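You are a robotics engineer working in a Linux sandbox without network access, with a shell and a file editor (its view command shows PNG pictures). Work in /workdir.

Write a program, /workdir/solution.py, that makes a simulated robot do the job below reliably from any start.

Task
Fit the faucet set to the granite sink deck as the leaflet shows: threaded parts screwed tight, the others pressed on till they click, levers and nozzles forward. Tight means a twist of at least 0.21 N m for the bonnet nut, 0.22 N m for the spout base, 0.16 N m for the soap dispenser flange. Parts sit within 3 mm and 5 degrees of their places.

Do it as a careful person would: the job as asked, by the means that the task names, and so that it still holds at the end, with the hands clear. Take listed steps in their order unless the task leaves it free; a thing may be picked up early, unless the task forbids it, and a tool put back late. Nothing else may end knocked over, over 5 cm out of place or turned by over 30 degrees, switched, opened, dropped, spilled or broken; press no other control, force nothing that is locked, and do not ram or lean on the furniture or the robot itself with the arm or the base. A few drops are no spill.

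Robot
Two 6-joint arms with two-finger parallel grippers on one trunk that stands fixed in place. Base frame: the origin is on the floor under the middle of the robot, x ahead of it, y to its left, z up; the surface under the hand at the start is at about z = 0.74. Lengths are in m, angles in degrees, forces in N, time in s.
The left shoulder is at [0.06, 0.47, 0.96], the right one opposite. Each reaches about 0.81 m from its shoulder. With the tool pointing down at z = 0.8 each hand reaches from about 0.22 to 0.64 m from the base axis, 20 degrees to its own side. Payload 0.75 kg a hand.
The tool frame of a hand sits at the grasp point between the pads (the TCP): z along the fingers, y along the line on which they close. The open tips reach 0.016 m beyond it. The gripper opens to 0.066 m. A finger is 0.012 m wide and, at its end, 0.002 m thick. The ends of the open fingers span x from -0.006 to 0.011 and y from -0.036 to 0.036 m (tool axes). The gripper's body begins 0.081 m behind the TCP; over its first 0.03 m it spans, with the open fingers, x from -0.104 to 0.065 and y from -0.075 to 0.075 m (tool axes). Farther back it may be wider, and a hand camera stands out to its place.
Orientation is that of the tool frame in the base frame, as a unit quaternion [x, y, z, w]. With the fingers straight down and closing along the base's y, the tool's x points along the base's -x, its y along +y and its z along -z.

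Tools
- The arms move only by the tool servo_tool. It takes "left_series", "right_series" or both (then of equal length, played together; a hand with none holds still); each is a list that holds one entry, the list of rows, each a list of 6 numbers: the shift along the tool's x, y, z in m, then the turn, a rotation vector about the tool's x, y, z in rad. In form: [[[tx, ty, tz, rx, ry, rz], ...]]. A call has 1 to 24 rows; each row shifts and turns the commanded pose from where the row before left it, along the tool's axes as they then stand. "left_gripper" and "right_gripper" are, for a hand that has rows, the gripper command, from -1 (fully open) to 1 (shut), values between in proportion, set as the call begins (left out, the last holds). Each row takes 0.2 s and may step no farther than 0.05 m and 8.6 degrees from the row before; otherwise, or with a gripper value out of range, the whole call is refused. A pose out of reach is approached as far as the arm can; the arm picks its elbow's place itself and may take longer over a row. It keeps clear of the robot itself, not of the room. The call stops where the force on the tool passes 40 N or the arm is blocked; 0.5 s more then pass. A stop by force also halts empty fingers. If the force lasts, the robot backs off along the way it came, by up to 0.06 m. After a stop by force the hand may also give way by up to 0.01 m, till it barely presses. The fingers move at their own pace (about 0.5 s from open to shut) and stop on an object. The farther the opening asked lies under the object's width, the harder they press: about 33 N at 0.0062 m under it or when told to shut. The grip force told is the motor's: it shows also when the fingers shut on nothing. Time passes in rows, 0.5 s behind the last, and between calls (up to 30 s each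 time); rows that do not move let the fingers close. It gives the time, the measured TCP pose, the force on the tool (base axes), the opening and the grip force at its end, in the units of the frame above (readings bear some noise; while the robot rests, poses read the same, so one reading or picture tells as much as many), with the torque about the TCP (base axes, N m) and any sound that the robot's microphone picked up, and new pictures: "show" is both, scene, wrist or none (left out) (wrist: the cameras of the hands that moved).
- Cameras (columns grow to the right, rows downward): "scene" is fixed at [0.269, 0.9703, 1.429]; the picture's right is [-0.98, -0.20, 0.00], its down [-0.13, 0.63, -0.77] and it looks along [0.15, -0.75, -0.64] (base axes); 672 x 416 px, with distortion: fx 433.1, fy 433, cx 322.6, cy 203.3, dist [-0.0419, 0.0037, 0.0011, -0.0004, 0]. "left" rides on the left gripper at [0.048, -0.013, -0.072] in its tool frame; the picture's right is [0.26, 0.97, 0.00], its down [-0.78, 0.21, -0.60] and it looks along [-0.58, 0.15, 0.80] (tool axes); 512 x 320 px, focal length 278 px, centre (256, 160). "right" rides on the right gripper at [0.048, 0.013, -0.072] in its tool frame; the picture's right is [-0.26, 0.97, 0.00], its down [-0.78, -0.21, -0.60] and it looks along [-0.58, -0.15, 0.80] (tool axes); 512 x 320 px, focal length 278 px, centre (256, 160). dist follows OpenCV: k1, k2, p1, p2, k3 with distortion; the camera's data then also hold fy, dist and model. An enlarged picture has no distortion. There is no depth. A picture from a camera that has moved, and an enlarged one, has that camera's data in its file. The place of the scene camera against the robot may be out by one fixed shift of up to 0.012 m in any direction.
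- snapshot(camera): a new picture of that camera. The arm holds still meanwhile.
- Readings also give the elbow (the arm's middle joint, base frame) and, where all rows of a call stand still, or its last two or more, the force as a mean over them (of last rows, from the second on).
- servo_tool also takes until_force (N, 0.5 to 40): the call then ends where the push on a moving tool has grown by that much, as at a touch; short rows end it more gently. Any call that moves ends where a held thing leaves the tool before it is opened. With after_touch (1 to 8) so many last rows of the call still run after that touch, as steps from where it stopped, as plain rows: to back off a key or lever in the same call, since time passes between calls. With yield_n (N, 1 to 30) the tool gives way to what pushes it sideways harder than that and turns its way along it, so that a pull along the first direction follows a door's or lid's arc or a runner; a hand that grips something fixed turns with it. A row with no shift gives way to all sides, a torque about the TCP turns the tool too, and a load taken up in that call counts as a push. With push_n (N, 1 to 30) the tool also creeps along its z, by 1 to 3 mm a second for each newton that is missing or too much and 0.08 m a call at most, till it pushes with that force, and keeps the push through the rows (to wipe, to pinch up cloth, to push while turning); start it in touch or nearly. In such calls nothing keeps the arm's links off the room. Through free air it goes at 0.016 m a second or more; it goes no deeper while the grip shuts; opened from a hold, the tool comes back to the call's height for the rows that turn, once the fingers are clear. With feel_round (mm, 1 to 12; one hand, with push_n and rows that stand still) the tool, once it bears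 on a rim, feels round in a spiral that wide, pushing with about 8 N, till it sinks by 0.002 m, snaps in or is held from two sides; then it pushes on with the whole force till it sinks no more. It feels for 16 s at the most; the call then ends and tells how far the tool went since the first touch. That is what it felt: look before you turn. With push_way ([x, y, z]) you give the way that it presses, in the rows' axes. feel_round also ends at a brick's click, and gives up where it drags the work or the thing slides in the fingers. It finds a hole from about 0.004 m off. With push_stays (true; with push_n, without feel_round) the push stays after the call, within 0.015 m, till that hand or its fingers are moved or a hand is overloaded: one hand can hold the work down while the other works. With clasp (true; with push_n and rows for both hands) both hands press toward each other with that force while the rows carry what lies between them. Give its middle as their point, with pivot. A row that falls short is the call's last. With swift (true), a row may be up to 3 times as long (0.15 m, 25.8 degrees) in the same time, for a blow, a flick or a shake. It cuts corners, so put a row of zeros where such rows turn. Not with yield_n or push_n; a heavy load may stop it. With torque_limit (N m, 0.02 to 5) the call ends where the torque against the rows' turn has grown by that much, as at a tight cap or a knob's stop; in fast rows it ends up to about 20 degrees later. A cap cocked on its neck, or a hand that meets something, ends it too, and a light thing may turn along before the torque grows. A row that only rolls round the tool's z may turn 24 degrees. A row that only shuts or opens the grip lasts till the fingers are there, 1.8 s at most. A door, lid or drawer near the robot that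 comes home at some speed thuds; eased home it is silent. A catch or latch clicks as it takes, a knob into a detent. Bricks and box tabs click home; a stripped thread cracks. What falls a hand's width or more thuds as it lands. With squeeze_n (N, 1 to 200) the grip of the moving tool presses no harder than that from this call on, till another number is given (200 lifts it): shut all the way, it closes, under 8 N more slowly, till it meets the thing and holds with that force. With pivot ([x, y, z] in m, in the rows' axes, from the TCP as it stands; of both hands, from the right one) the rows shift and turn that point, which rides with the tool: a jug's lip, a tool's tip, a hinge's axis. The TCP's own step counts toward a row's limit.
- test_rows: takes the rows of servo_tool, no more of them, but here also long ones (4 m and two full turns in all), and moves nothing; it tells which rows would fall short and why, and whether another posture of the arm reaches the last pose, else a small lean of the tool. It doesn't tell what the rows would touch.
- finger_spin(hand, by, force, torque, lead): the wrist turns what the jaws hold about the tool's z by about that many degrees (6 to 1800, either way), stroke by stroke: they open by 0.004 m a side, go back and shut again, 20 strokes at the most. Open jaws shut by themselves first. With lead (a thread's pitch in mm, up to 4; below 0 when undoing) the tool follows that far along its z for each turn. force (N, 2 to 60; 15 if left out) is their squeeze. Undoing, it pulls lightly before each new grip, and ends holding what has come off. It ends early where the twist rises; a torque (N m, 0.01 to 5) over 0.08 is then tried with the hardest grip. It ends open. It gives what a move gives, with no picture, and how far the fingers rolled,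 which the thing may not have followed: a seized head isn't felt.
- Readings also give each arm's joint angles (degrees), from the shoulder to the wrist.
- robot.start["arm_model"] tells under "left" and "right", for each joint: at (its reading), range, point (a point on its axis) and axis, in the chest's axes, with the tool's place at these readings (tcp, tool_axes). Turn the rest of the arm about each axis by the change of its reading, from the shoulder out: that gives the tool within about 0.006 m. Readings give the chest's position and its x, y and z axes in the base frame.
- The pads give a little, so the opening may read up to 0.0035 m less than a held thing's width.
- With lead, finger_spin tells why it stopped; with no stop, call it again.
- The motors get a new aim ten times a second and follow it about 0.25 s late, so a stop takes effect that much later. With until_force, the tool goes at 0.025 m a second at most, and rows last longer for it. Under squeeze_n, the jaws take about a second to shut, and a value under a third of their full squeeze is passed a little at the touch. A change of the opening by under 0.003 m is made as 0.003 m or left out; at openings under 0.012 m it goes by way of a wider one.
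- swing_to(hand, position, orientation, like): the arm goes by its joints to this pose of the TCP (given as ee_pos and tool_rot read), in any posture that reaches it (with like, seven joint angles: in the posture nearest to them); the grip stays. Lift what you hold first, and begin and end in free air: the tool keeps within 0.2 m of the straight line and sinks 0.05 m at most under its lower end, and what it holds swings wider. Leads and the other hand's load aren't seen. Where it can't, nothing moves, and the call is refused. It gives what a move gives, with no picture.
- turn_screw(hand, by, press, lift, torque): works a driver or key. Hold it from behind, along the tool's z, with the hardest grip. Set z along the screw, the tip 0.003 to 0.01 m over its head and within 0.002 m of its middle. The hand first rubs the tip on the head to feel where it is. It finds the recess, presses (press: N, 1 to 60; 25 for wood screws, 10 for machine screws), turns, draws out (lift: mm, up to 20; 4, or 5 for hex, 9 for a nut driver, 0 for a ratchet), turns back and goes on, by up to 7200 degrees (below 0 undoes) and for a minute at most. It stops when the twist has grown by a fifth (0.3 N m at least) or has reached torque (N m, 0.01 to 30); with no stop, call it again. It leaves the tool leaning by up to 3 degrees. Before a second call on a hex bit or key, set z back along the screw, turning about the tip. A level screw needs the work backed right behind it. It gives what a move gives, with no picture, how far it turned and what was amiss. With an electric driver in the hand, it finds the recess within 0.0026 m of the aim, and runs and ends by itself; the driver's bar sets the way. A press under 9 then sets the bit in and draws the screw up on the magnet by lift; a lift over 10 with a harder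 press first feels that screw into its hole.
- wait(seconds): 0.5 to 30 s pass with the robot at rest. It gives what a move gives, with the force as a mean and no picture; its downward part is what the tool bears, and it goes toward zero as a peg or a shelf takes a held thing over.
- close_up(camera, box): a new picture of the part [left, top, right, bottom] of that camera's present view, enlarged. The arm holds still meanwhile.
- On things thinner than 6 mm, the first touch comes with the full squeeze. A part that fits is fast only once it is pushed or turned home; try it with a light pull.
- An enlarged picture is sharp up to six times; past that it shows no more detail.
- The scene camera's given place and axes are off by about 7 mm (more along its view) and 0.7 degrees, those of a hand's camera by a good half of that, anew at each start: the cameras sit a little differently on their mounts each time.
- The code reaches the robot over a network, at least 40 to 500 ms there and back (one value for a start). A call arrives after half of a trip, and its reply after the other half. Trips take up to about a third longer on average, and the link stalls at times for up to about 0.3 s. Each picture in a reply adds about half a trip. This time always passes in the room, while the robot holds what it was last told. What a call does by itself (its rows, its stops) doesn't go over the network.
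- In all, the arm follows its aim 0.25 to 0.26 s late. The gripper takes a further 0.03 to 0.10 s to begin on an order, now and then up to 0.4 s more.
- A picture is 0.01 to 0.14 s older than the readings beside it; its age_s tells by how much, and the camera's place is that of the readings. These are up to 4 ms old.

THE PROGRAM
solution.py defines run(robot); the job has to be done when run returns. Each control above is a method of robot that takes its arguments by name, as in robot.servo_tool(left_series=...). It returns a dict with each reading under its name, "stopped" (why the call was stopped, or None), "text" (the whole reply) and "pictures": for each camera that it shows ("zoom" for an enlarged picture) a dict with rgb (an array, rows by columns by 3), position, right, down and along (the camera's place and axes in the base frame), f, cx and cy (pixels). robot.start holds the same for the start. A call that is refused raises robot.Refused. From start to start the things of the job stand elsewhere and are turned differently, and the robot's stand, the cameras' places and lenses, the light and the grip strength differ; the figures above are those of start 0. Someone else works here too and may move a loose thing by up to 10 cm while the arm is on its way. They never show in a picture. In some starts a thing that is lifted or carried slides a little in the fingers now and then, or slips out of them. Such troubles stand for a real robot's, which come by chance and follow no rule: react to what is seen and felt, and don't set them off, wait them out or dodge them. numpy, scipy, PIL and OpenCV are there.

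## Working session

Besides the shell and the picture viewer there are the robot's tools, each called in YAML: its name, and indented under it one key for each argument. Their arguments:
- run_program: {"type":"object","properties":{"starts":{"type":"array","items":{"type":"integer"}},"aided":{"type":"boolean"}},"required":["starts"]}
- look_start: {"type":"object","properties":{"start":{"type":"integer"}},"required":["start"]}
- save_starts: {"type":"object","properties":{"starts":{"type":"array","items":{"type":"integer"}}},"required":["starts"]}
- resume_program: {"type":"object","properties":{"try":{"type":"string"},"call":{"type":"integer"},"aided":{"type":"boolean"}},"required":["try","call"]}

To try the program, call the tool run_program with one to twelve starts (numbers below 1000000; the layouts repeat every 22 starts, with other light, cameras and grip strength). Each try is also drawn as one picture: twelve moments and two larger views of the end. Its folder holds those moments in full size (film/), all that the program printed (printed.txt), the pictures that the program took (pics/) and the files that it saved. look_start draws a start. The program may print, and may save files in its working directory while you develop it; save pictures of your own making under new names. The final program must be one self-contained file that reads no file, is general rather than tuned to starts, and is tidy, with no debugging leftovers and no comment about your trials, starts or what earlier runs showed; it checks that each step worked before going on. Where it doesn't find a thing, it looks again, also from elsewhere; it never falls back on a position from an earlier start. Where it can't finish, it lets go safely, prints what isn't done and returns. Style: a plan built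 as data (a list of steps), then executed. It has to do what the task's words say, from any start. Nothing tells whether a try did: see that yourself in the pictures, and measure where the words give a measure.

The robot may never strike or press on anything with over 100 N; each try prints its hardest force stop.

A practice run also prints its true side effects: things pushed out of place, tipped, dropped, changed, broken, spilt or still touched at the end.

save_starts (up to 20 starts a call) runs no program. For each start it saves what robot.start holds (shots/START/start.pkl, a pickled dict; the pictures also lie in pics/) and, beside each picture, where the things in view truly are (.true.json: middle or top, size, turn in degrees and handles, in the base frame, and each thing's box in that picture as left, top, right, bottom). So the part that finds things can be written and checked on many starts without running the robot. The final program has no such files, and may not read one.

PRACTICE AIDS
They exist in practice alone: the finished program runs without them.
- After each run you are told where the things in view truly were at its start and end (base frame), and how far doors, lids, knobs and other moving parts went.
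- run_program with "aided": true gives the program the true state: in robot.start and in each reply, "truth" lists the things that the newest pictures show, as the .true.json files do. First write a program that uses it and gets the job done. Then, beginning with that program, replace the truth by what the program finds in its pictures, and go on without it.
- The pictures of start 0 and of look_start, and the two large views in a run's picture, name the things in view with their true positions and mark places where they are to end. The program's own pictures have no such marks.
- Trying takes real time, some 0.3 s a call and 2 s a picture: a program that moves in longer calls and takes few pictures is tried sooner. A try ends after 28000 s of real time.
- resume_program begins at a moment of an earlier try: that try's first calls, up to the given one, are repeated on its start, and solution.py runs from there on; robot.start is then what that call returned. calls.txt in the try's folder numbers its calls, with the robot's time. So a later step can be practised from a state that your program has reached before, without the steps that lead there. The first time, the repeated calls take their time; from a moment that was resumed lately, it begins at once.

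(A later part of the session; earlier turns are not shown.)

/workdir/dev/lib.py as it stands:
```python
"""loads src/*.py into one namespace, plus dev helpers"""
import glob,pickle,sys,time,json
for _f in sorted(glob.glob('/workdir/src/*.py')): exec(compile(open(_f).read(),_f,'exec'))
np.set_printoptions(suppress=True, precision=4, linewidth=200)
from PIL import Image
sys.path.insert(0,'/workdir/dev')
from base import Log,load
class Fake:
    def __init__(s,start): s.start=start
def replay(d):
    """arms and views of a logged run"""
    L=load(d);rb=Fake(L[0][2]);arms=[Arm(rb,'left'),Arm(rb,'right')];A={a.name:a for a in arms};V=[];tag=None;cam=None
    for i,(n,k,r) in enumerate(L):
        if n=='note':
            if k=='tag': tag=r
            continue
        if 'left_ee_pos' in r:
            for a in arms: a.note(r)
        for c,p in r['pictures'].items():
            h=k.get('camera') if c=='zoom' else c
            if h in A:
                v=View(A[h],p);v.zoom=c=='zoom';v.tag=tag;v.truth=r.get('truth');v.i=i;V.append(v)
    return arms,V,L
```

```bash
cd /workdir; cat src/30_fit.py src/40_scene.py src/50_grasp.py src/60_route.py
```

```text
# ---------------------------------------------------------------- fitting shapes to pictures

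PRIOR = 0.004


def gradients(rgb):
    """Colour gradients along the columns and rows, and the strength at which an edge stands out of the grain."""
    smooth = np.sqrt(cv2.GaussianBlur(rgb.astype(np.float32), (0, 0), 0.7) + 6)
    along_x, along_y = cv2.Sobel(smooth, cv2.CV_32F, 1, 0, scale=1 / 8), cv2.Sobel(smooth, cv2.CV_32F, 0, 1, scale=1 / 8)
    return along_x, along_y, 0.08 + 2 * float(np.percentile(np.sqrt((along_x ** 2 + along_y ** 2).sum(2)), 25))


def edge_field(along_x, along_y, floor):
    """Edge strength from 0 to 1 as complex numbers that point at twice the angle of the edge's normal."""
    xx, yy, xy = (along_x ** 2).sum(2), (along_y ** 2).sum(2), (along_x * along_y).sum(2)
    return np.dstack([xx - yy, 2 * xy]) / (xx + yy + floor ** 2)[..., None]


def look_up(image, pixels):
    """Interpolates an image at an array of pixels (rows x columns x 2)."""
    return cv2.remap(image, pixels.astype(np.float32), None, cv2.INTER_LINEAR)


class Sighting:
    """The edges of a shape that a view shows, and the picture around them at about grain metres a pixel."""

    def __init__(self, shape, pose, view, grain, others, margin, most):
        self.view = view
        index = shape.outline(apply(inverse(pose), view.eye[None])[0])
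        seen = index[view.shows(apply(pose, shape.points[index]), others)]
        self.share = len(seen) / len(index) if len(seen) >= 12 else 0
        if not self.share:
            return
        seen = seen[::len(seen) // most + 1]
        self.local, self.tangents = shape.points[seen], shape.tangents[seen]
        pixels, depth = view.project(apply(pose, self.local))
        self.scale = min(1, np.median(depth) / view.focal / grain)
        self.grain = np.median(depth) / view.focal / self.scale
        self.corner = np.maximum(pixels.min(0) - margin / self.scale, 0).astype(int)
        right, bottom = (pixels.max(0) + margin / self.scale).astype(int)
        crop = view.rgb[self.corner[1]:bottom, self.corner[0]:right]
        self.gradients = gradients(cv2.resize(crop, None, fx=self.scale, fy=self.scale, interpolation=cv2.INTER_AREA))

    def pixels(self, points):
        return (self.view.project(points)[0] - self.corner + 0.5) * self.scale - 0.5

    def place(self, poses):
        """Points, pixels and image normals of the edges."""
        points = apply(poses, self.local)
        pixels = self.pixels(points)
        along = unit(self.pixels(apply(poses, self.local + 0.1 * MM * self.tangents)) - pixels)
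        return points, pixels, along[..., ::-1] * [1, -1]

    def rate(self, poses):
        """How well the edges match at each of many poses."""
        _, pixels, normals = self.place(poses)
        found = look_up(cv2.GaussianBlur(edge_field(*self.gradients), (0, 0), 0.7), pixels)
        return (found[..., 0] * (normals[..., 0] ** 2 - normals[..., 1] ** 2) + found[..., 1] * 2 * normals.prod(-1)).mean(-1)

    def search(self, pose, frame):
        """Edges of the picture within 5 pixels across each edge point (offsets and strengths), and how a
        step of the pose in the frame moves the points that way."""
        points, pixels, normals = self.place(pose)
        offsets = np.arange(-5, 5.1, 0.5)
        spots = pixels[:, None] + offsets[:, None] * normals[:, None]
        along_x, along_y = (look_up(image, spots) for image in self.gradients[:2])
        nx, ny = normals.T[..., None, None]
        across = np.linalg.norm(along_x * nx + along_y * ny, axis=2)
        before, here, after = across[:, :-2], across[:, 1:-1], across[:, 2:]
        peak = (here > before) & (here >= after)
        offsets = offsets[1:-1] + peak * 0.25 * (before - after) / np.minimum(before - 2 * here + after, -1e-9)
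        strength = peak * np.maximum(here - 2 * np.linalg.norm(along_y * nx - along_x * ny, axis=2)[:, 1:-1], 0) ** 2
        moves = np.concatenate([np.broadcast_to(frame[:3, None, :3].transpose(2, 1, 0), (3,) + points.shape),
                                np.cross(frame[:3, :3].T[:, None], points - frame[:3, 3])])
        effect = ((self.pixels(points + 1e-5 * moves) - pixels) * normals).sum(-1).T / 1e-5
        return offsets, strength / (strength + self.gradients[2] ** 2), effect


def sightings(shape, pose, views, grain, others=(), margin=8, most=500):
    found = [Sighting(shape, pose, view, grain, others, margin, most) for view in views]
    return [sighting for sighting in found if sighting.share]


def refine(shape, pose, views, spread, frame=None, others=(), grains=(0.7, 0.35), expected=None):
    """Fits a pose to the views and returns it with the share of its edges that were found.

    The spread gives the likely shift (mm) and turn (degrees) from the expected pose, along the frame's axes.
    """
    frame = shift(*apply(pose, shape.middle[None])[0]) if frame is None else frame
    stiffness = (np.array(spread) * np.repeat([MM, DEG], 3)) ** -2.0
    start = inverse(frame) @ (pose if expected is None else expected)
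    step, score = to_step(inverse(frame) @ pose @ inverse(start)), 0.0
    for grain in grains:
        seen = sightings(shape, pose, views, grain * MM, others)
        if not seen:
            return pose, 0.0
        trust = np.concatenate([np.full(len(s.local), 25 * math.sqrt(s.share) / len(s.local) / (0.25 + (0.15 * MM / s.grain) ** 2))
                                for s in seen])
        for widths in ((1.8, 1.3, 1.0), (1.0, 0.8, 0.7)):
            offsets, strength, effect = map(np.concatenate, zip(*[sighting.search(pose, frame) for sighting in seen]))
            change = np.zeros(6)
            for width in widths:
                match = strength * np.exp(-0.5 * ((offsets - (effect @ change)[:, None]) / width) ** 2)
                weights = match * (trust / (match.sum(1) + 0.15))[:, None]
                change = np.linalg.solve(effect.T * weights.sum(1) @ effect + np.diag(stiffness),
                                         effect.T @ (weights * offsets).sum(1) - stiffness * step)
            step += change
            pose = frame @ from_step(step) @ start
        score = score or np.average(match.max(1), weights=trust)
    return pose, score


def locate(shape, pose, views, spread, frame=None, others=(), tries=3, grain=0.9):
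    """Like refine, but first searches all the poses within three times the spread."""
    frame = shift(*apply(pose, shape.middle[None])[0]) if frame is None else frame
    sizes = np.array(spread) * np.repeat([MM, DEG], 3)
    seen = sightings(shape, pose, views, grain * MM, others, 8 + 4 * max(spread[:3]) / grain, 160)
    if not seen:
        return pose, 0.0
    points = apply(inverse(frame) @ pose, seen[0].local)
    moves = sizes * np.r_[1, 1, 1, [np.sqrt((np.cross(axis, points) ** 2).sum(1).mean()) for axis in np.eye(3)]]
    pitch = seen[0].grain * 1.3
    while np.prod(2 * np.floor(3 * moves / pitch) + 1) > 9000:
        pitch *= 1.1
    grid = np.stack(np.meshgrid(*[np.arange(-(3 * move // pitch), 3 * move // pitch + 1) * pitch / max(move, 1e-9)
                                  for move in moves]), -1).reshape(-1, 6)
    grid = grid[(grid ** 2).sum(1) < 11]
    poses = frame @ from_step(grid * sizes) @ inverse(frame) @ pose
    merit = np.average([s.rate(poses) for s in seen], 0, [s.share for s in seen]) - PRIOR * (grid ** 2).sum(1)
    fits = []
    for _ in range(tries):
        best = merit.argmax()
        fits.append(refine(shape, poses[best], views, spread, frame, others, expected=pose))
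        merit[np.linalg.norm((grid - grid[best]) * moves, axis=1) < 2.5 * pitch] = -1
    return max(fits, key=lambda fit: fit[1] - PRIOR * ((to_step(inverse(frame) @ fit[0] @ inverse(pose) @ frame) / sizes) ** 2).sum())
# ---------------------------------------------------------------- what is where

@dataclass(eq=False)
class Thing:
    kind: str
    shape: Shape
    pose: np.ndarray
    loose: bool = False

    @property
    def middle(self):
        return apply(self.pose, self.shape.middle[None])[0]


class Hand:
    """Points on the gripper, each with the index of the margin that it has to keep from things."""

    def __init__(self):
        grid = np.stack(np.meshgrid(*[np.linspace(0, 1, 24)] * 3), -1).reshape(-1, 3)
        u, v, w = grid[((grid == 0) | (grid == 1)).any(1)].T[..., None]
        finger = np.vstack([sum(share * ((1 - u) * ((1 - v) * level[0] + v * level[1]) + u * ((1 - v) * level[2] + v * level[3]))
                                for share, level in ((1 - w, piece[:4]), (w, piece[4:]))) for piece in FINGER])
        tip = np.vstack([FINGER[0][:4], thinned(finger[finger[:, 2] > -8 * MM], 3.5 * MM)])
        root = thinned(finger[finger[:, 2] <= -8 * MM], 8 * MM)
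        boxes = [((-42, 16), (-78, 78), (-104, -68)), ((16, 62), (-26, 26), (-100, -66)),
                 ((-120, -42), (-30, 30), (-144, -95)), ((-42, 22), (-34, 34), (-230, -104))]
        self.finger = np.vstack([tip, root])
        self.body = np.vstack([thinned(Shape(block("", *box)).surface, 16 * MM) for box in boxes])
        self.margins = np.r_[np.tile(np.repeat([0, 1], [len(tip), len(root)]), 2), np.full(len(self.body), 2)]

    def points(self, gap):
        finger = self.finger + [0, gap / 2, 0]
        return np.vstack([finger, finger * [1, -1, 1], self.body])


class Relief:
    """Height maps of the things on the table, grown by several margins."""

    CELL, CORNER, SIZE = 1.5 * MM, np.array([0.1, -0.85]), (620, 1160)
    MARGINS = np.array([1.5, 4.5, 9, 18]) * MM

    def __init__(self, table, things, clutter):
        self.table = table
        heights = np.zeros(self.SIZE, np.float32)
        for thing in things:
            points = apply(thing.pose, thing.shape.surface)
            np.maximum.at(heights, self.cells(points), points[:, 2])
        heights = cv2.morphologyEx(heights, cv2.MORPH_CLOSE, np.ones((5, 5)))
        rough = np.zeros_like(heights)
        np.maximum.at(rough, self.cells(clutter), clutter[:, 2])
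        heights = np.maximum(heights, cv2.dilate(rough, np.ones((13, 13))))
        self.maps = np.array([margin + cv2.dilate(heights, cv2.getStructuringElement(
            cv2.MORPH_ELLIPSE, (2 * round(margin / self.CELL) + 1,) * 2)) for margin in self.MARGINS])

    def cells(self, points):
        cells = np.clip(((points[..., :2] - self.CORNER) / self.CELL).astype(int), 0, np.array(self.SIZE) - 1)
        return cells[..., 0], cells[..., 1]

    def touches(self, points, margins):
        """Which points come closer to a thing than their margins."""
        return points[..., 2] < self.maps[(margins, *self.cells(points))]

    def crowding(self, points, margins):
        """For each set of points: infinite if it hits something, else growing as it comes near things."""
        lowest = (points[..., 2] - self.MARGINS[margins]).min(-1) + self.MARGINS[0] - self.table
        cost = 0.1 * np.sqrt(self.touches(points, margins + 1).sum(-1)) + np.maximum(1 - lowest / (2 * MM), 0)
        return np.where(self.touches(points, margins).any(-1) | (lowest < -0.5 * MM), np.inf, cost)


class Scene:
    def __init__(self):
        self.shapes, self.hand = build_shapes(), Hand()
        self.things, self.clutter, self.table = [], np.zeros((0, 3)), TABLE

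    def add(self, kind, pose, loose=False):
        self.things.append(Thing(kind, self.shapes[kind], pose, loose))
        return self.things[-1]

    def first(self, kind):
        return next(thing for thing in self.things if thing.kind == kind)

    def relief(self, *without):
        return Relief(self.table, [thing for thing in self.things if thing not in without], self.clutter)

    def around(self, point, *without):
        """(shape, pose) of the things that may hide a point."""
        return [(thing.shape, thing.pose) for thing in self.things
                if thing not in without and np.linalg.norm(thing.middle - point) < thing.shape.radius + 0.12]
# ---------------------------------------------------------------- grasps

SPINS = np.arange(0, 360, 10) * DEG
PITCHES = np.arange(-170, 181, 10) * DEG
STEEPEST = 62 * DEG


@dataclass(frozen=True)
class Grip:
    """A round or hexagonal stretch of a part that the fingers may close on (mm), along the z axis of place."""
    low: float
    high: float
    width: float
    opening: float = 0.0
    sides: int = 0
    place: tuple = (0.0, 0.0, 0.0)
    cost: float = 0.0
    shut: float = 0.0
    depth: float = 9.0

    @property
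    def gap(self):
        return min((self.opening or self.width + 16) * MM, GRIP_OPEN)

    def poses(self):
        """Tool poses in the part's frame, by spin about the stretch and pitch from its top."""
        length, pitch = self.high - self.low, PITCHES
        pad_z = 16.5 - np.minimum(min(length / 2, self.depth), 9 - 3 * np.sin(pitch) ** 2)
        pad_x = 3 + np.clip(2 * np.sin(2 * pitch), -1, 1) * max(0, 5 - length / 3)
        corners = (16.5 - pad_z) * -np.cos(pitch) - (np.array([[-2], [8]]) - pad_x) * np.sin(pitch)
        middle = (self.low + self.high) / 2
        height = np.where(np.cos(pitch) > 0, np.maximum(middle, self.low - corners.min(0)), np.minimum(middle, self.high - corners.max(0)))
        x, z, lean = self.place
        return (shift(x * MM, 0, z * MM) @ turn(1, lean * DEG) @ turn(2, SPINS)[:, None]
                @ shift(z=height * MM) @ hand_down(0, pitch) @ shift(-pad_x * MM, 0, -pad_z * MM))


def on_bend(angle):
    """A grip on the gooseneck, so many degrees into its bend."""
    return Grip(-9, 9, 20, 40, place=(*gooseneck(angle), angle), cost=(angle / 50) ** 2)


GRIPS = {
    "gasket": [Grip(-2, 5, 52, 66, shut=50), Grip(0, 3, 52, 66, cost=1, shut=50)],
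    "cartridge": [Grip(27, 36, 12.6, 30)],
    "spout base": [Grip(14, 34, 36)],
    "nut": [Grip(2.5, 15, 32, sides=6)],
    "escutcheon": [Grip(10, 29, 45.5)],
    "lever": [Grip(14, 30, 27), Grip(20, 30, 27, cost=0.3)],
    "button": [Grip(10, 17, 22, 36)],
    "cap": [Grip(2.5, 15, 35.4)],
    "cover": [Grip(27, 51, 41)],
    "flange": [Grip(9, 22, 31)],
    "holder": [Grip(23, 40, 32)],
    "pump": [Grip(53.5, 61, 22, 32), Grip(63, 78, 7, 17, cost=0.3, depth=5), Grip(30, 50, 12, 22, cost=0.3)],
    "pump head": [Grip(3, 20, 23)],
    "sprayer": [Grip(34, 58, 24), Grip(60, 80, 25.5, cost=0.1), Grip(88, 106, 28, cost=0.2),
                Grip(19, 31, 28, place=(0, 96, 97), cost=0.5)],
    "spout": [Grip(50, 70, 20, 40), Grip(108, 128, 20, 40), on_bend(20), on_bend(40), on_bend(60)],
}
KEYED = ("lever", "pump head", "sprayer", "spout")


def family(kind):
    """The kind without its colour."""
    return kind.split(" ", 1)[1] if kind.startswith(("red ", "blue ", "hot ", "cold ")) else kind


class Grasps:
    """All the ways to hold one kind of part, as arrays by grip, spin and pitch."""

    def __init__(self, kind, shape, hand):
        self.hand, self.grips, self.keyed = hand, GRIPS[family(kind)], family(kind) in KEYED
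        self.poses = np.array([grip.poses() for grip in self.grips])
        self.rests = rest_poses(shape, self.keyed)
        self.costs = np.zeros(self.poses.shape[:3])
        room = ndimage.distance_transform_edt(~np.pad(shape.solid, 14)) * shape.cell
        for grip, poses, costs in zip(self.grips, self.poses, self.costs):
            costs += grip.cost
            if grip.sides:
                costs[np.abs(wrap(SPINS - math.pi / 2, 2 * math.pi / grip.sides)) > DEG] = np.inf
            for gap, back in itertools.product(((grip.width + 7) * MM, grip.gap), (0, 15 * MM)):
                cells = shape.cells(apply(poses if self.keyed else poses[:1], hand.points(gap) - [0, 0, back])) + 14
                free = room[tuple(np.moveaxis(np.clip(cells, 0, np.array(room.shape) - 1), -1, 0))]
                costs += np.where((free < np.array([0.5, 0.5, 6])[hand.margins] * MM).any(-1), np.inf, 0)

    def rate(self, arm, pose, relief, wanted=True, any_spin=False):
        """Cost of each grasp for a part at this pose: infinite where the arm can't take it and lift it."""
        costs = np.where(wanted, self.costs.min(1, keepdims=True) + 0 * self.poses[..., 0, 0] if any_spin else self.costs, np.inf)
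        tools = pose @ self.poses
        costs[-tools[..., 2, 2] < math.cos(STEEPEST)] = np.inf
        for grip, grip_costs, grip_tools in zip(self.grips, costs, tools):
            index = np.isfinite(grip_costs)
            grip_costs[index] += posture_costs(arm, grip_tools[index])
            for gap in (grip.gap, grip.width * MM):
                index = np.isfinite(grip_costs)
                grip_costs[index] += relief.crowding(apply(grip_tools[index], self.hand.points(gap)), self.hand.margins) / 2
        return costs

    def shared(self, costs):
        """A round part may be turned in the hand at no cost, so any spin counts for all."""
        return costs if self.keyed else np.broadcast_to(costs.min(1, keepdims=True), costs.shape)


def posture_costs(arm, tools):
    """Infinite where the arm can't stand at the tool pose and just above it; else low for an easy posture."""
    q, above = arm.solve(tools), arm.solve(shift(z=0.05) @ tools)
    wrist = tools[..., :3, 3] - arm.hand * tools[..., :3, 2]
    fine = arm.comfortable(q) & arm.comfortable(above) & (wrist[..., 0] > 0.16) & (np.abs(q[..., 3] - above[..., 3]) < 40 * DEG)
    bend = np.minimum(q[..., 2], above[..., 2]) - arm.crank
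    cost = (((tools[..., 2, 0] + 0.35) / 0.6) ** 2 + (tools[..., 2, 1] / 0.5) ** 2 + (22 * DEG / bend) ** 3 + (20 * DEG / np.abs(q[..., 4])) ** 3
            + (q[..., 3] / (100 * DEG)) ** 4 + (q[..., 5] / (140 * DEG)) ** 4)
    return np.where(fine, cost, np.inf)


def rest_poses(shape, keyed):
    """The poses in which a shape can lie on the plane z = 0, with its middle over the origin."""
    weight = shape.low + (np.argwhere(shape.solid).mean(0) - 1) * shape.cell
    faces = ConvexHull(shape.points).equations
    if not keyed:
        faces = faces[(np.abs(faces[:, 1]) < 0.1) & (faces[:, 0] < 0.01)]
    heights, poses, taken = -(faces[:, :3] @ weight + faces[:, 3]), [], []
    for index in np.argsort(heights):
        down = faces[index, :3]
        near = faces[:, :3] @ down > math.cos(14 * DEG)
        drops = ((shape.points[::5] - weight) @ unit(down + 0.06 * np.vstack([np.eye(3), -np.eye(3)])).T).max(0)
        if (heights[index] < min(heights[near].min(), drops.min() + 0.1 * MM, 6 * heights.min()) + 0.05 * MM
                and all(down @ other < math.cos(25 * DEG) for other in taken)):
            taken.append(down)
            pose = turn(1, math.acos(np.clip(-down[2], -1, 1)))
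            pose = pose @ turn(2, -math.atan2(down[1], down[0])) if abs(down[2]) < 0.999 else pose
            middle = apply(pose, shape.middle[None])[0]
            poses.append(shift(-middle[0], -middle[1], -faces[index, 3]) @ pose)
    return poses
# ---------------------------------------------------------------- routes

@dataclass
class Move:
    """Take a part with this arm and grasp, and bring it to the pose."""
    cost: float
    arm: Arm = None
    grip: Grip = None
    grasp: np.ndarray = None
    pose: np.ndarray = None
    final: bool = False


def stroke_costs(costs, steps):
    """Cost of starting at each spin and turning clockwise by so many steps of spin."""
    return np.mean([np.roll(costs, k, 1) for k in range(steps + 1)], 0)


class Router:
    """Chooses the arm and grasp that get a part to its goal, if need be by way of a free spot on the table."""

    def __init__(self, scene, arms):
        self.scene, self.arms, self.known = scene, arms, {}

    def grasps(self, thing):
        if thing.kind not in self.known:
            self.known[thing.kind] = Grasps(thing.kind, thing.shape, self.scene.hand)
        return self.known[thing.kind]

    def best(self, grasps, arm, taking, leaving, pose, final):
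        """The cheapest move, given the costs of the grasps at both ends."""
        total = taking + grasps.shared(leaving)
        grip, spin, pitch = np.unravel_index(total.argmin(), total.shape)
        if not grasps.keyed:
            pose = pose @ turn(2, SPINS[leaving[grip, :, pitch].argmin()] - SPINS[spin])
        return Move(total.min(), arm, grasps.grips[grip], grasps.poses[grip, spin, pitch], pose, final)

    def spots(self, relief, radius):
        """Free places among the things on the table, the roomiest first."""
        area = ConvexHull(self.scene.area).equations
        grid = np.stack(np.meshgrid(np.arange(0.27, 0.6, 0.006), np.arange(-0.5, 0.5, 0.006)), -1).reshape(-1, 2)
        grid = grid[(grid @ area[:, :2].T + area[:, 2] < -radius / 2).all(1)]
        room = cv2.distanceTransform((relief.maps[0] < relief.table).astype(np.uint8), cv2.DIST_L2, 5)[relief.cells(grid)] * relief.CELL
        spots = []
        for index in np.argsort(np.abs(grid[:, 1]) / 6 - np.minimum(room, radius + 0.04)):
            if room[index] > radius and all(np.linalg.norm(grid[index] - spot) > 0.045 for spot in spots):
                spots.append(grid[index])
        return spots[:24]

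    def next_move(self, thing, goal, threaded=False):
        grasps, relief = self.grasps(thing), self.scene.relief(thing)
        taking = {arm: grasps.rate(arm, thing.pose, relief) for arm in self.arms}
        fitting = {arm: grasps.rate(arm, goal, relief, any_spin=not grasps.keyed) for arm in self.arms}
        if threaded:
            fitting = {arm: np.minimum(stroke_costs(costs, 6), stroke_costs(costs, 3) + 1.5) for arm, costs in fitting.items()}
        best = min((self.best(grasps, arm, taking[arm], fitting[arm], goal, True) for arm in self.arms), key=lambda move: move.cost)
        takers = [arm for arm in self.arms if np.isfinite(taking[arm]).any()]
        fitters = [arm for arm in self.arms if np.isfinite(fitting[arm]).any()]
        if not takers or not fitters:
            raise Failed(f"no way to {'fit' if takers else 'take'} the {thing.kind}")
        detour = 2.5
        for pose in self.stopovers(thing, goal, relief):
            if best.cost < detour + 1.5:
                break
            for arm in takers:
                wanted = np.isfinite(grasps.shared(taking[arm]))
                leaving = grasps.rate(arm, shift(z=2.5 * MM) @ pose, relief, wanted, not grasps.keyed)
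                move = self.best(grasps, arm, taking[arm], leaving, pose, False)
                if move.cost + detour > best.cost:
                    continue
                onward = min((grasps.rate(other, pose, relief, np.isfinite(grasps.shared(fitting[other])), pose[2, 2] > 0.99 and not grasps.keyed)
                              + grasps.shared(fitting[other])).min() for other in fitters)
                progress = angle_between(thing.pose[:3, 2], UP) - angle_between(pose[:3, 2], UP)
                move.cost += detour + min(onward, 30 - 5 * progress)
                best = min(best, move, key=lambda option: option.cost)
        if not np.isfinite(best.cost):
            raise Failed(f"no way to bring the {thing.kind}")
        return best

    def stopovers(self, thing, goal, relief):
        """Poses in which a part can be left and taken anew: on the table, or the sprayer in its holder, turned any way."""
        grasps = self.grasps(thing)
        if thing.kind == "sprayer" and goal is not None:
            yield from goal @ turn(2, SPINS[2:-1])
        for spot in self.spots(relief, 0.02):
            for rest in grasps.rests:
                for yaw in SPINS[::3] if grasps.keyed or abs(rest[2, 2]) < 0.99 else [0]:
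                    pose = shift(*spot, relief.table) @ turn(2, yaw) @ rest
                    if not relief.touches(apply(pose, thing.shape.sparse), 2).any():
                        yield pose
```

```bash
cd /workdir; cat src/70_work.py src/75_plan.py src/80_fitter.py; cat solution.py; cat dev/harness.py
```

```text
# ---------------------------------------------------------------- handling parts

LIFTS = np.array([0, 25, 50, 90, 140, 200]) * MM
FOUND = 0.25
PADS = shift(3 * MM, 0, 9 * MM)


def raised(arm, tool, height):
    """A tool pose lifted by so much, and drawn towards the shoulder when it is lifted far."""
    inward = unit((arm.shoulder - tool[:3, 3]) * [1, 1, 0])
    return shift(*(height * UP + 0.6 * max(height - 0.05, 0) * inward)) @ tool


def corners(shape):
    return np.array(list(itertools.product(*zip(shape.low, shape.high))))


class Handler:
    """Moves one arm at a time, takes parts and lets go of them."""

    def __init__(self, robot):
        self.arms = [Arm(robot, "left"), Arm(robot, "right")]
        self.scene = Scene()
        self.router = Router(self.scene, self.arms)
        self.arm = None
        self.load = self.hold = self.grip = None

    # -- getting about

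    def use(self, arm):
        if self.arm not in (None, arm):
            self.travel(shift(0.22, 0.55 * self.arm.side, 1.12) @ hand_down(0, 0))
        self.arm = arm

    def clear(self, path, relief, margin=3):
        """Whether the hand and its load keep clear of all things along a path of joint vectors."""
        points = self.scene.hand.points(self.arm.gap)
        if self.load:
            points = np.vstack([points, apply(self.hold, self.load.shape.sparse)])
        else:
            points = np.vstack([points, self.scene.hand.points((1 - self.arm.grip) / 2 * GRIP_OPEN)[:-len(self.scene.hand.body)]])
        points = apply(self.arm.chain(path)[-1], points)
        return (points[..., 2].min() > relief.table + relief.MARGINS[margin] and points[..., 0].min() > 0.02
                and not relief.touches(points, margin).any())

    def way_to(self, start, end, relief):
        """Via points that go up from the start, across and down to the end; None if there are none."""
        arm = self.arm
        ups, downs = ([q] + [arm.solve(raised(arm, arm.chain(q)[-1], lift), q) for lift in LIFTS[1:]] for q in (start, end))
        for i, j in sorted(itertools.product(range(len(LIFTS)), repeat=2), key=sum):
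            near = np.abs(ups[i] - downs[j]).max() < 15 * DEG
            if (all(arm.comfortable(q) for q in ups[1:i + 1] + downs[1:j + 1])
                    and self.clear(np.linspace(ups[i], downs[j], 30), relief, 2 if near else 3)):
                return ups[1:i + 1] + ups[i:i + 1] * (i > 0) + downs[j:j + 1] * (j > 0) + downs[j::-1]
        return None

    def travel(self, tool, **options):
        arm, relief = self.arm, self.scene.relief(self.load)
        end = arm.solve(tool)
        if np.isnan(end).any():
            raise Failed("out of reach")
        if not arm.aim_known:
            arm.swing(arm.goal)
        vias = self.way_to(arm.goal, end, relief)
        if vias is None:
            home = arm.solve(shift(0.3, 0.25 * arm.side, 1.1) @ hand_down(-0.5 * arm.side, 0.2))
            halves = self.way_to(arm.goal, home, relief), self.way_to(home, end, relief)
            if None in halves:
                raise Failed("no free way")
            vias = halves[0] + halves[1]
        arm.trim = np.zeros(3)
        arm.play(arm.legs(vias), **options)
        self.feel_load()
        if arm.cut_short:
            raise Lost("the arm was stopped on its way")

    def standoff(self, tool):
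        """The tool pose drawn back along the fingers until the hand is clear of all things."""
        relief = self.scene.relief()
        for distance in (0.025, 0.04, 0.06, 0.08, 0.11):
            back = tool @ shift(z=-distance)
            if self.clear(self.arm.solve(back, self.arm.solve(tool))[None], relief, 2):
                break
        return back

    # -- looking

    def lookout(self, tool, points, blockers=(), rises=(30, 50, 70, 100), margin=3):
        """A tool pose near the given one from which the camera sees the points past the fingers and the load."""
        arm, relief = self.arm, self.scene.relief(self.load)
        view = arm.sample.with_gap(arm.gap if self.load else (1 - arm.grip) / 2 * GRIP_OPEN)
        back = unit(tool[:3, 0] * [1, 1, 0])
        offsets = np.array(list(itertools.product(range(-45, 130, 15), range(-30, 35, 15), rises))) * MM
        offsets = offsets @ [back, np.cross(UP, back), UP]
        tools = shift(*offsets.T) @ tool
        merits = np.array([view.within(view.tool @ inverse(moved)).shows(points).mean() for moved in tools])
        merits -= 4 * np.linalg.norm(offsets, axis=1)
        best, best_merit = None, -np.inf
        for moved, merit in zip(tools[np.argsort(-merits)], np.sort(merits)[::-1]):
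            q = arm.solve(moved)
            if merit > best_merit and arm.comfortable(q) and self.clear(q[None], relief, margin):
                in_front = list(blockers) + ([(self.load.shape, moved @ self.hold)] if self.load else [])
                merit = view.within(view.tool @ inverse(moved)).shows(points, in_front).mean() - 4 * np.linalg.norm((moved - tool)[:3, 3])
                best, best_merit = (moved, merit) if merit > best_merit else (best, best_merit)
        if best is None:
            raise Failed("no place to look from")
        return best

    def look_at(self, thing, tool):
        """A view of the thing from near a tool pose."""
        points = apply(thing.pose, thing.shape.sparse)
        self.travel(self.lookout(tool, points[::len(points) // 60 + 1]), show="wrist")
        return self.arm.view()

    def sight(self, thing, view):
        """Corrects the pose of a resting thing."""
        lean = 0.2 if thing.pose[2, 2] > 0.999 and thing.kind != "spout" else 1.5
        pose, score = locate(thing.shape, thing.pose, [view], (3.5, 3.5, 0.8, lean, lean, 5),
                             others=self.scene.around(thing.middle, thing))
        if score < FOUND:
            raise Lost(f"the {thing.kind} is not where it was")
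        thing.pose = pose

    def measure_hold(self):
        """Finds how the load lies in the fingers."""
        arm, shape = self.arm, self.load.shape
        view = arm.view().enlarged(apply(arm.pose @ self.hold, corners(shape)))
        views = [view.within(view.tool)]
        kept, kept_score = locate(shape, self.hold, views, (1.2, 0.4, 1.2, 1, 1.5, 1), PADS)
        slid, slid_score = locate(shape, self.hold, views, (3.5, 0.4, 3.5, 1.5, 7, 2), PADS)
        self.hold = slid if slid_score > kept_score + 0.06 else kept
        if max(kept_score, slid_score) < FOUND:
            raise Failed(f"the {self.load.kind} lies badly in the fingers")

    def feel_load(self):
        if self.load and self.arm.gap < max(self.grip.width - 6, 2) * MM:
            kind, self.load = self.load.kind, None
            raise Lost(f"the {kind} is not in the fingers")

    # -- taking and letting go

    def take(self, thing, move):
        """Takes the thing and lifts it; returns False if it has shifted so far that the move has to be planned anew."""
        self.use(move.arm)
        arm, planned = self.arm, thing.pose @ move.grasp
        arm.set_gap(GRIP_OPEN)
        self.sight(thing, self.look_at(thing, planned))
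        tool = thing.pose @ move.grasp
        if np.linalg.norm((tool - planned)[:3, 3]) > 5 * MM:
            return False
        arm.set_gap(move.grip.gap)
        self.travel(self.standoff(tool))
        arm.approach(tool, tool[:3, 2])
        if arm.cut_short or (arm.target - arm.pose)[:3, 3] @ tool[:3, 2] > 5 * MM:
            raise Lost(f"the fingers met something on their way to the {thing.kind}")
        self.load, self.hold, self.grip = thing, inverse(arm.pose) @ thing.pose, move.grip
        self.hold[1, 3] = inverse(move.grasp)[1, 3]
        arm.fingers(move.grip.shut * MM)
        self.feel_load()
        arm.glide(shift(z=0.048) @ tool, step=0.008, show="wrist")
        self.feel_load()
        self.measure_hold()
        return True

    def let_go(self):
        arm = self.arm
        self.load.pose, self.load = arm.pose @ self.hold, None
        arm.fingers(self.grip.gap)
        if not arm.aim_known:
            arm.swing(arm.q)
        arm.glide(self.standoff(arm.target), step=0.008)

    def set_down(self, pose):
        thing, tool = self.load, pose @ inverse(self.hold)
        self.travel(shift(z=0.03) @ tool)
        self.arm.approach(shift(z=-MM) @ tool, -UP)
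        self.let_go()
        thing.pose = shift(*((thing.pose - pose)[:3, 3] * [1, 1, 0])) @ pose
# ---------------------------------------------------------------- the plan

STATIONS = {"air gap body": -200, "hot valve": -120, "spout stud": -40, "cold valve": 40, "sprayer hole": 120, "soap stud": 200}


@dataclass(frozen=True)
class Step:
    """A part, its station, and the heights over the deck (mm) where it is home and where it first meets its seat."""
    part: str
    station: str
    seat: float
    entry: float
    twist: float = 0.0
    release: float = 0.0


PLAN = [
    Step("gasket", "spout stud", 0, 25, release=5),
    Step("blue cartridge", "cold valve", 1, 22),
    Step("red cartridge", "hot valve", 1, 22),
    Step("spout base", "spout stud", 3, 25, twist=0.22),
    Step("nut", "cold valve", 13, 25, twist=0.21),
    Step("nut", "hot valve", 13, 25, twist=0.21),
    Step("escutcheon", "cold valve", 0, 29),
    Step("escutcheon", "hot valve", 0, 29),
    Step("cold lever", "cold valve", 37, 57),
    Step("hot lever", "hot valve", 37, 57),
    Step("blue button", "cold valve", 61, 69),
    Step("red button", "hot valve", 61, 69),
    Step("cap", "air gap body", 22, 34),
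    Step("cover", "air gap body", 0, 38),
    Step("flange", "soap stud", 0, 15, twist=0.16),
    Step("holder", "sprayer hole", -14, 0),
    Step("pump", "soap stud", -28, 4),
    Step("pump head", "soap stud", 38, 50),
    Step("sprayer", "sprayer hole", -4, 26),
    Step("spout", "spout stud", 13, 43),
]
# ---------------------------------------------------------------- fitting parts to the deck

TWIST_FRICTION = 0.1


class Fitter(Handler):

    def home(self, step):
        return self.scene.first("deck").pose @ shift(0, STATIONS[step.station] * MM, step.seat * MM)

    def on_deck(self):
        return [thing for thing in self.scene.things if not thing.loose and thing.kind not in ("tray", "stand")]

    def assembly(self):
        return Group([(thing.shape, thing.pose) for thing in self.on_deck()])

    def follow_deck(self, views, point, others=()):
        """Corrects the place of the deck and of all on it by views of a point's surroundings; returns the correction."""
        error, score = locate(self.assembly(), np.eye(4), views, (2, 2, 1.2, 0.15, 0.15, 0.4), shift(*point), others)
        if score < FOUND:
            raise Lost("the deck is not where it was")
        moved = shift(*apply(error, point[None])[0]) @ turn(2, heading(error)) @ shift(*-point)
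        for thing in self.on_deck():
            thing.pose = moved @ thing.pose
        return moved

    def headroom(self, step):
        """Height over its seat from which a part is clear of all that stands at its station."""
        home = self.home(step)
        return max(apply(thing.pose, thing.shape.surface)[:, 2].max() for thing in self.scene.things
                   if not thing.loose and np.linalg.norm((thing.pose - home)[:2, 3]) < 0.01) - home[2, 3]

    def line_up(self, step, goal):
        """Brings the load near its seat, and returns the goal as seen from there."""
        arm, mouth = self.arm, shift(z=self.headroom(step)) @ goal
        rim = apply(mouth, lathe((14, -8), (14, 0), (7, 0), sides=12)[0].reshape(-1, 3))
        self.travel(self.lookout(mouth @ inverse(self.hold), rim, rises=(20, 35, 50, 65), margin=1), show="wrist")
        view = arm.view()
        self.measure_hold()
        return self.follow_deck([view, view.enlarged(rim)], mouth[:3, 3], [(self.load.shape, view.tool @ self.hold)]) @ goal

    def enter(self, step, seat):
        """Feels for the mouth of the seat with light touches, and returns the tool's seated pose as felt, or None."""
        arm, top, entry = self.arm, self.headroom(step), (step.entry - step.seat) * MM
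        stops = np.r_[top + 0.018, np.linspace(top + 0.01, entry + 0.004, 2 + int((top - entry) / 0.008))]
        spots = np.stack(np.meshgrid(*[np.linspace(-5, 5, 21) * MM] * 2), -1)
        chance, spot = np.exp(-0.5 * (spots ** 2).sum(-1) / (1.3 * MM) ** 2), np.zeros(2)
        for _ in range(5):
            aim = shift(*spot) @ seat
            for height in stops:
                arm.glide(shift(z=height) @ aim, step=0.006)
                if (arm.pose - arm.target)[2, 3] > 6 * MM:
                    break
                arm.learn_trim((0.7, 0.7, 0.5))
            tried = (arm.pose - seat)[:2, 3]
            if self.press(aim, 7, entry - 3 * MM) < entry - 1.8 * MM:
                return shift(*(arm.pose - seat)[:2, 3]) @ seat
            chance *= 1 - 0.85 * np.exp(-(((spots - tried) ** 2).sum(-1) / (1.3 * MM) ** 2) ** 2)
            spot = spots.reshape(-1, 2)[ndimage.gaussian_filter(chance, 2).argmax()]
            arm.push = 0
            arm.glide(shift(z=top + 0.024) @ aim)
        return None

    def press(self, seat, force, depth=-1):
        """Pushes straight down until the tool is below the depth or sinks no more; returns its height over the seat.

        What the tool stays behind its command is asked of the joints as a force, so that the push does not slant.
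        """
        arm = self.arm
        now, trim, clicks = arm.pose[2, 3] - seat[2, 3], arm.trim, arm.clicks
        height = min(arm.target[2, 3] - seat[2, 3] - arm.push * arm.give, now)
        for _ in range(40):
            before, limit = now, now - 0.003 - force * arm.give
            height = max(height - 0.004 - min(arm.push, 4) * arm.give, limit)
            level = max(height, now - 0.003)
            arm.learn_trim((0.55, 0.55, 0))
            arm.push = (level - height) / arm.give + 0.1
            arm.glide(shift(z=level) @ seat, step=0.003)
            now = arm.pose[2, 3] - seat[2, 3]
            if arm.cut_short or arm.clicks > clicks or now < depth or height == limit and before - now < 0.4 * MM:
                break
        arm.trim = trim
        self.feel_load()
        return now

    def ease(self):
        """Takes the push off."""
        arm = self.arm
        arm.push = 0
        arm.glide(shift(z=(arm.pose - arm.target)[2, 3] - MM) @ arm.target)

    def stroke(self, pose):
        """The least and the greatest angle by which the hand can go round a part at this pose."""
        arm, hand, relief = self.arm, self.scene.hand, self.scene.relief(self.load)
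        angles = np.arange(-130, 131, 5) * DEG
        tools = pose @ turn(2, angles) @ inverse(self.hold)
        q = arm.solve(tools, arm.goal)
        free = arm.comfortable(q) & np.isfinite(relief.crowding(apply(tools, hand.points(self.grip.gap)), hand.margins))
        smooth = np.abs(np.diff(q, axis=0)).max(1) < 16 * DEG
        low = high = len(angles) // 2
        while high - low < 24:
            ways = [(abs(q[new, 5]), new) for new, link in ((low - 1, low - 1), (high + 1, high))
                    if 0 <= new < len(angles) and free[new] and smooth[link]]
            if not ways:
                break
            low, high = min(low, min(ways)[1]), max(high, min(ways)[1])
        return angles[low], angles[high]

    def screw(self, step, seat):
        """Turns the load home stroke by stroke, then tightens it in small steps; returns the twist reached."""
        arm = self.arm
        self.press(seat, 3)
        self.ease()
        pose = shift(z=2 * MM) @ seat @ self.hold
        low, high = self.stroke(pose)
        period = 2 * math.pi / self.grip.sides if self.grip.sides else 5 * DEG

        def go_round(start, end, height=0.0, pace=7.5 * DEG, **options):
            angles = np.linspace(start, end, int(abs(end - start) / pace) + 2)[1:]
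            arm.play(arm.through(shift(z=height) @ pose @ turn(2, angles) @ inverse(self.hold)), **options)

        def regrip(start, end):
            arm.fingers(self.grip.gap)
            if not arm.aim_known:
                arm.swing(arm.solve(pose @ turn(2, start) @ inverse(self.hold), arm.goal))
            go_round(start, end)
            arm.learn_trim((0.5, 0.5, 0.5))
            arm.fingers(0)
            return end

        angle, turned, twists = 0.0, 0.0, None
        while turned < 5.5 * 2 * math.pi:
            if angle < low + DEG or not arm.aim_known:
                angle = regrip(angle, angle + (high - angle + DEG) // period * period)
            elif twists is None:
                go_round(angle, low, -1.5 * MM, 6 * DEG, rest=0, torque_limit=0.15)
                reached = heading(inverse(pose) @ arm.pose @ self.hold) if arm.cut_short else low
                angle, turned, twists = reached, turned + max(angle - reached, 5 * DEG), [] if arm.cut_short else None
            else:
                go_round(angle, angle - 3 * DEG, -MM, rest=1)
                angle, twists = angle - 3 * DEG, twists + [arm.torque[2] - TWIST_FRICTION]
                if twists[-1] > 1.7 * step.twist or len(twists) > 12 and max(twists) > 1.15 * step.twist:
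                    return max(twists)
                if len(twists) > 12:
                    twists = None
        raise Failed("the thread does not take")

    def insert(self, step, goal):
        """Sets the load into the mouth of its seat, and returns the tool's seated pose."""
        for _ in range(3):
            goal = self.line_up(step, goal)
            seat = self.enter(step, goal @ inverse(self.hold))
            if seat is not None:
                return seat
        raise Failed(f"the {step.part} does not go in")

    def check(self, step, thing):
        """Looks at a part on its station, and returns its height over its seat and its turn from forward."""
        view = self.look_at(thing, self.arm.target)
        self.follow_deck([view], thing.pose[:3, 3], [(thing.shape, thing.pose)])
        home = self.home(step)
        expected = home @ turn(2, heading(inverse(home) @ thing.pose))
        views, others = [view, view.enlarged(apply(expected, corners(thing.shape)))], self.scene.around(thing.middle, thing)
        thing.pose, score = locate(thing.shape, expected, views, (0.4, 0.4, 3, 0.7, 0.7, 4), expected, others)
        if score < FOUND:
            raise Lost(f"the {step.part} is not on its station")
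        return (thing.pose - home)[2, 3], heading(inverse(home) @ thing.pose) if family(step.part) in KEYED else 0.0
import sys; sys.path.insert(0,'/workdir/dev')
from harness import *
def run(robot):
    resumed(robot,1);robot=start(robot);w=restore(robot,Fitter,'022_start1/snap_10.pkl');sc=w.scene
    try:
        for step in PLAN[11:20]: do(w,step)
    except Failed as e: say('FAILED',e)
    finally: flush()
"""dev wrappers: log of calls, overlays of fits, state snapshots"""
import lib
from lib import *
from draw import overlay,sheet
import os
class H:
    out=None;tiles=[];robot=None;t0=time.time();nsheet=0
def say(*a):
    print(*a,file=H.out,flush=True)
def fmt(x,k=1000,n=1): return '['+' '.join(f'{v*k:.{n}f}' for v in np.ravel(x))+']'
def start(robot):
    H.out=open('out.txt','w');H.robot=Log(robot);H.tiles=[];H.nsheet=0;return H.robot
def flush():
    if H.tiles:
        x=y=h=0;W=1500;S=np.zeros((4000,W,3),np.uint8)
        for im in H.tiles:
            if x+im.shape[1]>W: x=0;y+=h+3;h=0
            S[y:y+im.shape[0],x:x+im.shape[1]]=im[:,:W];x+=im.shape[1]+3;h=max(h,im.shape[0])
        Image.fromarray(S[:y+h]).save(f'sheet{H.nsheet:02d}.jpg',quality=88);H.nsheet+=1;H.tiles=[]
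def tile(im,text=None):
    im=np.ascontiguousarray(im).copy()
    if text: cv2.putText(im,text,(3,12),0,.42,(255,255,0),1)
    H.tiles.append(im)
    if sum(t.shape[0]*t.shape[1] for t in H.tiles)>1500*900: flush()
NAMES={}
_locate=lib.locate
def locate_(shape,pose,views,spread,frame=None,others=(),**k):
    p,s=_locate(shape,pose,views,spread,frame,others,**k)
    if H.out and not getattr(H,'quiet',False):
        n=NAMES.get(id(shape),'deck+');c=shape.middle if frame is None or n!='deck+' else frame[:3,3];m=apply(p,c[None])[0]-apply(pose,c[None])[0]
        say(f'   fit {n} {spread[0]} score {s:.2f} moved {fmt(m)} turned {fmt(Rotation.from_matrix(p[:3,:3]@pose[:3,:3].T).as_rotvec(),1/DEG)} -> {fmt(p[:3,3])}')
        if spread[0]==3.5 and spread[1]<1 and s<getattr(H,'last',0)+.06: return p,s
        H.last=s
        try: tile(overlay(shape,p,views[-1],size=240,others=others,text=f'{H.base+H.robot.n} {n} {s:.2f}'))
        except Exception as e: say('overlay',e)
    return p,s
lib.locate=locate_;locate=locate_
_call=Arm.call
def call_(self,rows,**o):
    goal=self.target;r=_call(self,rows,**o);e=to_step(inverse(goal)@self.pose)
    extra=[l for l in r['text'].split('\n') if not l.startswith(('left_','right_','time_s','chest','left joints allow','right joints allow','stops so far'))]
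    say(f'{H.base+H.robot.n} t{r["time_s"]:.0f} {self.name[0]} n{len(rows)} {({k:(np.round(v,2).tolist() if k in("push_way","pivot") else v) for k,v in o.items() if k!="show"} or "")} at {fmt(self.pose[:3,3])} err {fmt(self.pose[:3,3]-goal[:3,3])} {fmt(goal[:3,:3]@e[3:],1/DEG)} F{fmt(self.force,1,0)} T{fmt(self.torque,1,2)} gap {self.gap*1e3:.1f}'+(f' push {self.push:.0f}' if self.push else ''),' | '.join(x for x in extra if x.strip())[:300])
    return r
Arm.call=call_
def names(w):
    for k,s in w.scene.shapes.items(): NAMES[id(s)]=k
def scene_zoom(P,size=.08,text=''):
    c=H.robot.start['pictures']['scene'];d=np.array(P)-c['position'];z=d@c['along'];u=c['cx']+c['f']*(d@c['right'])/z;v=c['cy']+c['f']*(d@c['down'])/z;h=max(size*c['f']/z/2,30)
    r=H.robot.close_up(camera='scene',box=[int(u-1.6*h),int(v-h),int(u+1.6*h),int(v+h)]);im=r['pictures']['zoom']['rgb']
    tile(cv2.resize(im,None,fx=240/im.shape[0],fy=240/im.shape[0],interpolation=cv2.INTER_AREA),f'{H.robot.n} {text}')
def wide(v,text=''):
    tile(cv2.resize(v.rgb[::-1,::-1],(384,240),interpolation=cv2.INTER_AREA),f'{H.robot.n} {text}')
def worker1(robot,cls):
    from world1 import world1
    w=cls(robot);w.scene=world1();w.router=Router(w.scene,w.arms);names(w)
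    for a,e in zip(w.arms,pickle.load(open('/workdir/tmp/cal10.pkl','rb'))[0]): a.errors=e;a.goal=a.q
    yy,ss=np.meshgrid(np.arange(-.12,.33,.01),np.arange(0,.3,.01));w.scene.clutter=np.c_[.73+.5*ss.ravel(),yy.ravel(),.74+.87*ss.ravel()]
    for a in w.arms: a.swing(a.solve(shift(.22,.55*a.side,1.12)@hand_down(0,0)))
    return w
def resumed(robot,number):
    """fills in what robot.start lacks after a resume"""
    first=pickle.load(open(f'/workdir/shots/{number}/start.pkl','rb'))
    H.first=first;robot.start={**first,**robot.start,'pictures':first['pictures']}
def snap(w,tag):
    th=w.scene.things
    S=dict(call=H.base+H.robot.n,things=[(t.kind,t.pose,t.loose) for t in th],arm=w.arm and w.arm.name,load=w.load and th.index(w.load),hold=w.hold,grip=w.grip and w.grip.__dict__,
           scene={k:v for k,v in w.scene.__dict__.items() if k not in('shapes','hand','things')},arms=[{k:getattr(a,k) for k in('errors','goal','way','trim','push','aim','aim_known','grip')} for a in w.arms])
    pickle.dump(S,open(f'snap_{tag}.pkl','wb'));say('SNAP',tag,S['call'])
H.base=0
def restore(robot,cls,fn):
    S=pickle.load(open('/workdir/runs/'+fn,'rb'));w=cls(robot);names(w);w.scene.__dict__.update(S['scene']);H.base=S['call']
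    for k,p,l in S['things']: w.scene.add(k,p,l)
    for a,d in zip(w.arms,S['arms']):
        a.__dict__.update(d);a.sample=Arm(Fake(H.first),a.name).sample;a.sample.arm=a
        if a.name==S['arm']: w.arm=a
    if S['load'] is not None: w.load=w.scene.things[S['load']];w.hold=S['hold'];w.grip=Grip(**S['grip'])
    return w
def side_look(w,P,size=.04,dist=.16,tilts=(62,55,48),text='',yaws=(0,-15,15,-30,30,-45,45,-60,60),px=400):
    a=w.arm;P=np.array(P);rel=w.scene.relief(w.load)
    for tilt in tilts:
      for yaw in yaws:
        for dd in(dist,dist*1.3,dist*1.7):
          R=hand_down(yaw*DEG,tilt*DEG);d=R[:3,:3]@unit(np.array([-.25,.1*a.side,.95]))
          T=shift(*(P-d*dd-R[:3,:3]@[.048,-.013*a.side,-.072]))@R;q=a.solve(T)
          if a.comfortable(q) and w.clear(q[None],rel):
            try: w.travel(T,show='wrist')
            except Failed: continue
            v=a.view().enlarged(P+size/2*np.vstack([np.eye(3),-np.eye(3)]));H.robot.note('tag',('side',text,P))
            tile(cv2.resize(v.rgb[::-1,::-1],None,fx=px/v.rgb.shape[0],fy=px/v.rgb.shape[0]),f'{H.robot.n} {text}');return v
    say('no side look',text)

def truth(w,name):
    return [(t['centre'],t['foot_top_z'],t['yaw'],t['tilt']) for t in w.arm.reply.get('truth',[]) if name in t['name']]
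def bring(w,step,th=None):
    th=th or min((t for t in w.scene.things if t.kind==step.part and t.loose),key=lambda t:np.linalg.norm(t.middle-w.home(step)[:3,3]))
    while True:
        m=w.router.next_move(th,shift(z=step.release*MM)@w.home(step),bool(step.twist));say('MOVE',th.kind,m.arm.name,m.final,round(m.cost,1),m.grip.low,fmt(m.pose[:3,3]),'tilt',fmt((th.pose@m.grasp)[:3,2],1,2),fmt((m.pose@m.grasp)[:3,2],1,2),f'real {time.time()-H.t0:.0f}')
        if not w.take(th,m): continue
        say('hold',fmt(to_step(m.grasp@w.hold)[:3]),fmt(to_step(m.grasp@w.hold)[3:],1/DEG))
        if m.final: m.pose=shift(z=-step.release*MM)@m.pose;return th,m
        if m.pose[2,3]>w.scene.table+.05:
            seat=w.insert(step,m.pose);w.press(seat,4);w.ease();w.let_go()
        else: w.set_down(m.pose)

def do(w,step,force=33):
    say('STEP',step.part,step.station)
    th,m=bring(w,step);seat=w.insert(step,m.pose);say('ENTERED at',fmt((w.arm.pose-seat)[2,3]))
    if step.twist: say('TWIST',w.screw(step,seat))
    else: say('pressed to',w.press(seat,force,step.release*MM+.002 if step.release else -.012)*1e3);w.ease()
    say('tool says seat',step.seat+(w.arm.pose-seat)[2,3]*1e3)
    w.let_go();w.arm.set_gap(GRIP_OPEN)
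    try: h,y=w.check(step,th);say(f'CHECK seat {step.seat+h*1e3:.1f} yaw {y/DEG:.1f}')
    except Failed as e: say('CHECK failed',e)
    say('TRUTH',truth(w,step.part.split()[-1]));th.pose=w.home(step)@turn(2,0 if family(step.part) in KEYED else heading(inverse(w.home(step))@th.pose));th.loose=False
    snap(w,str(PLAN.index(step)))
```

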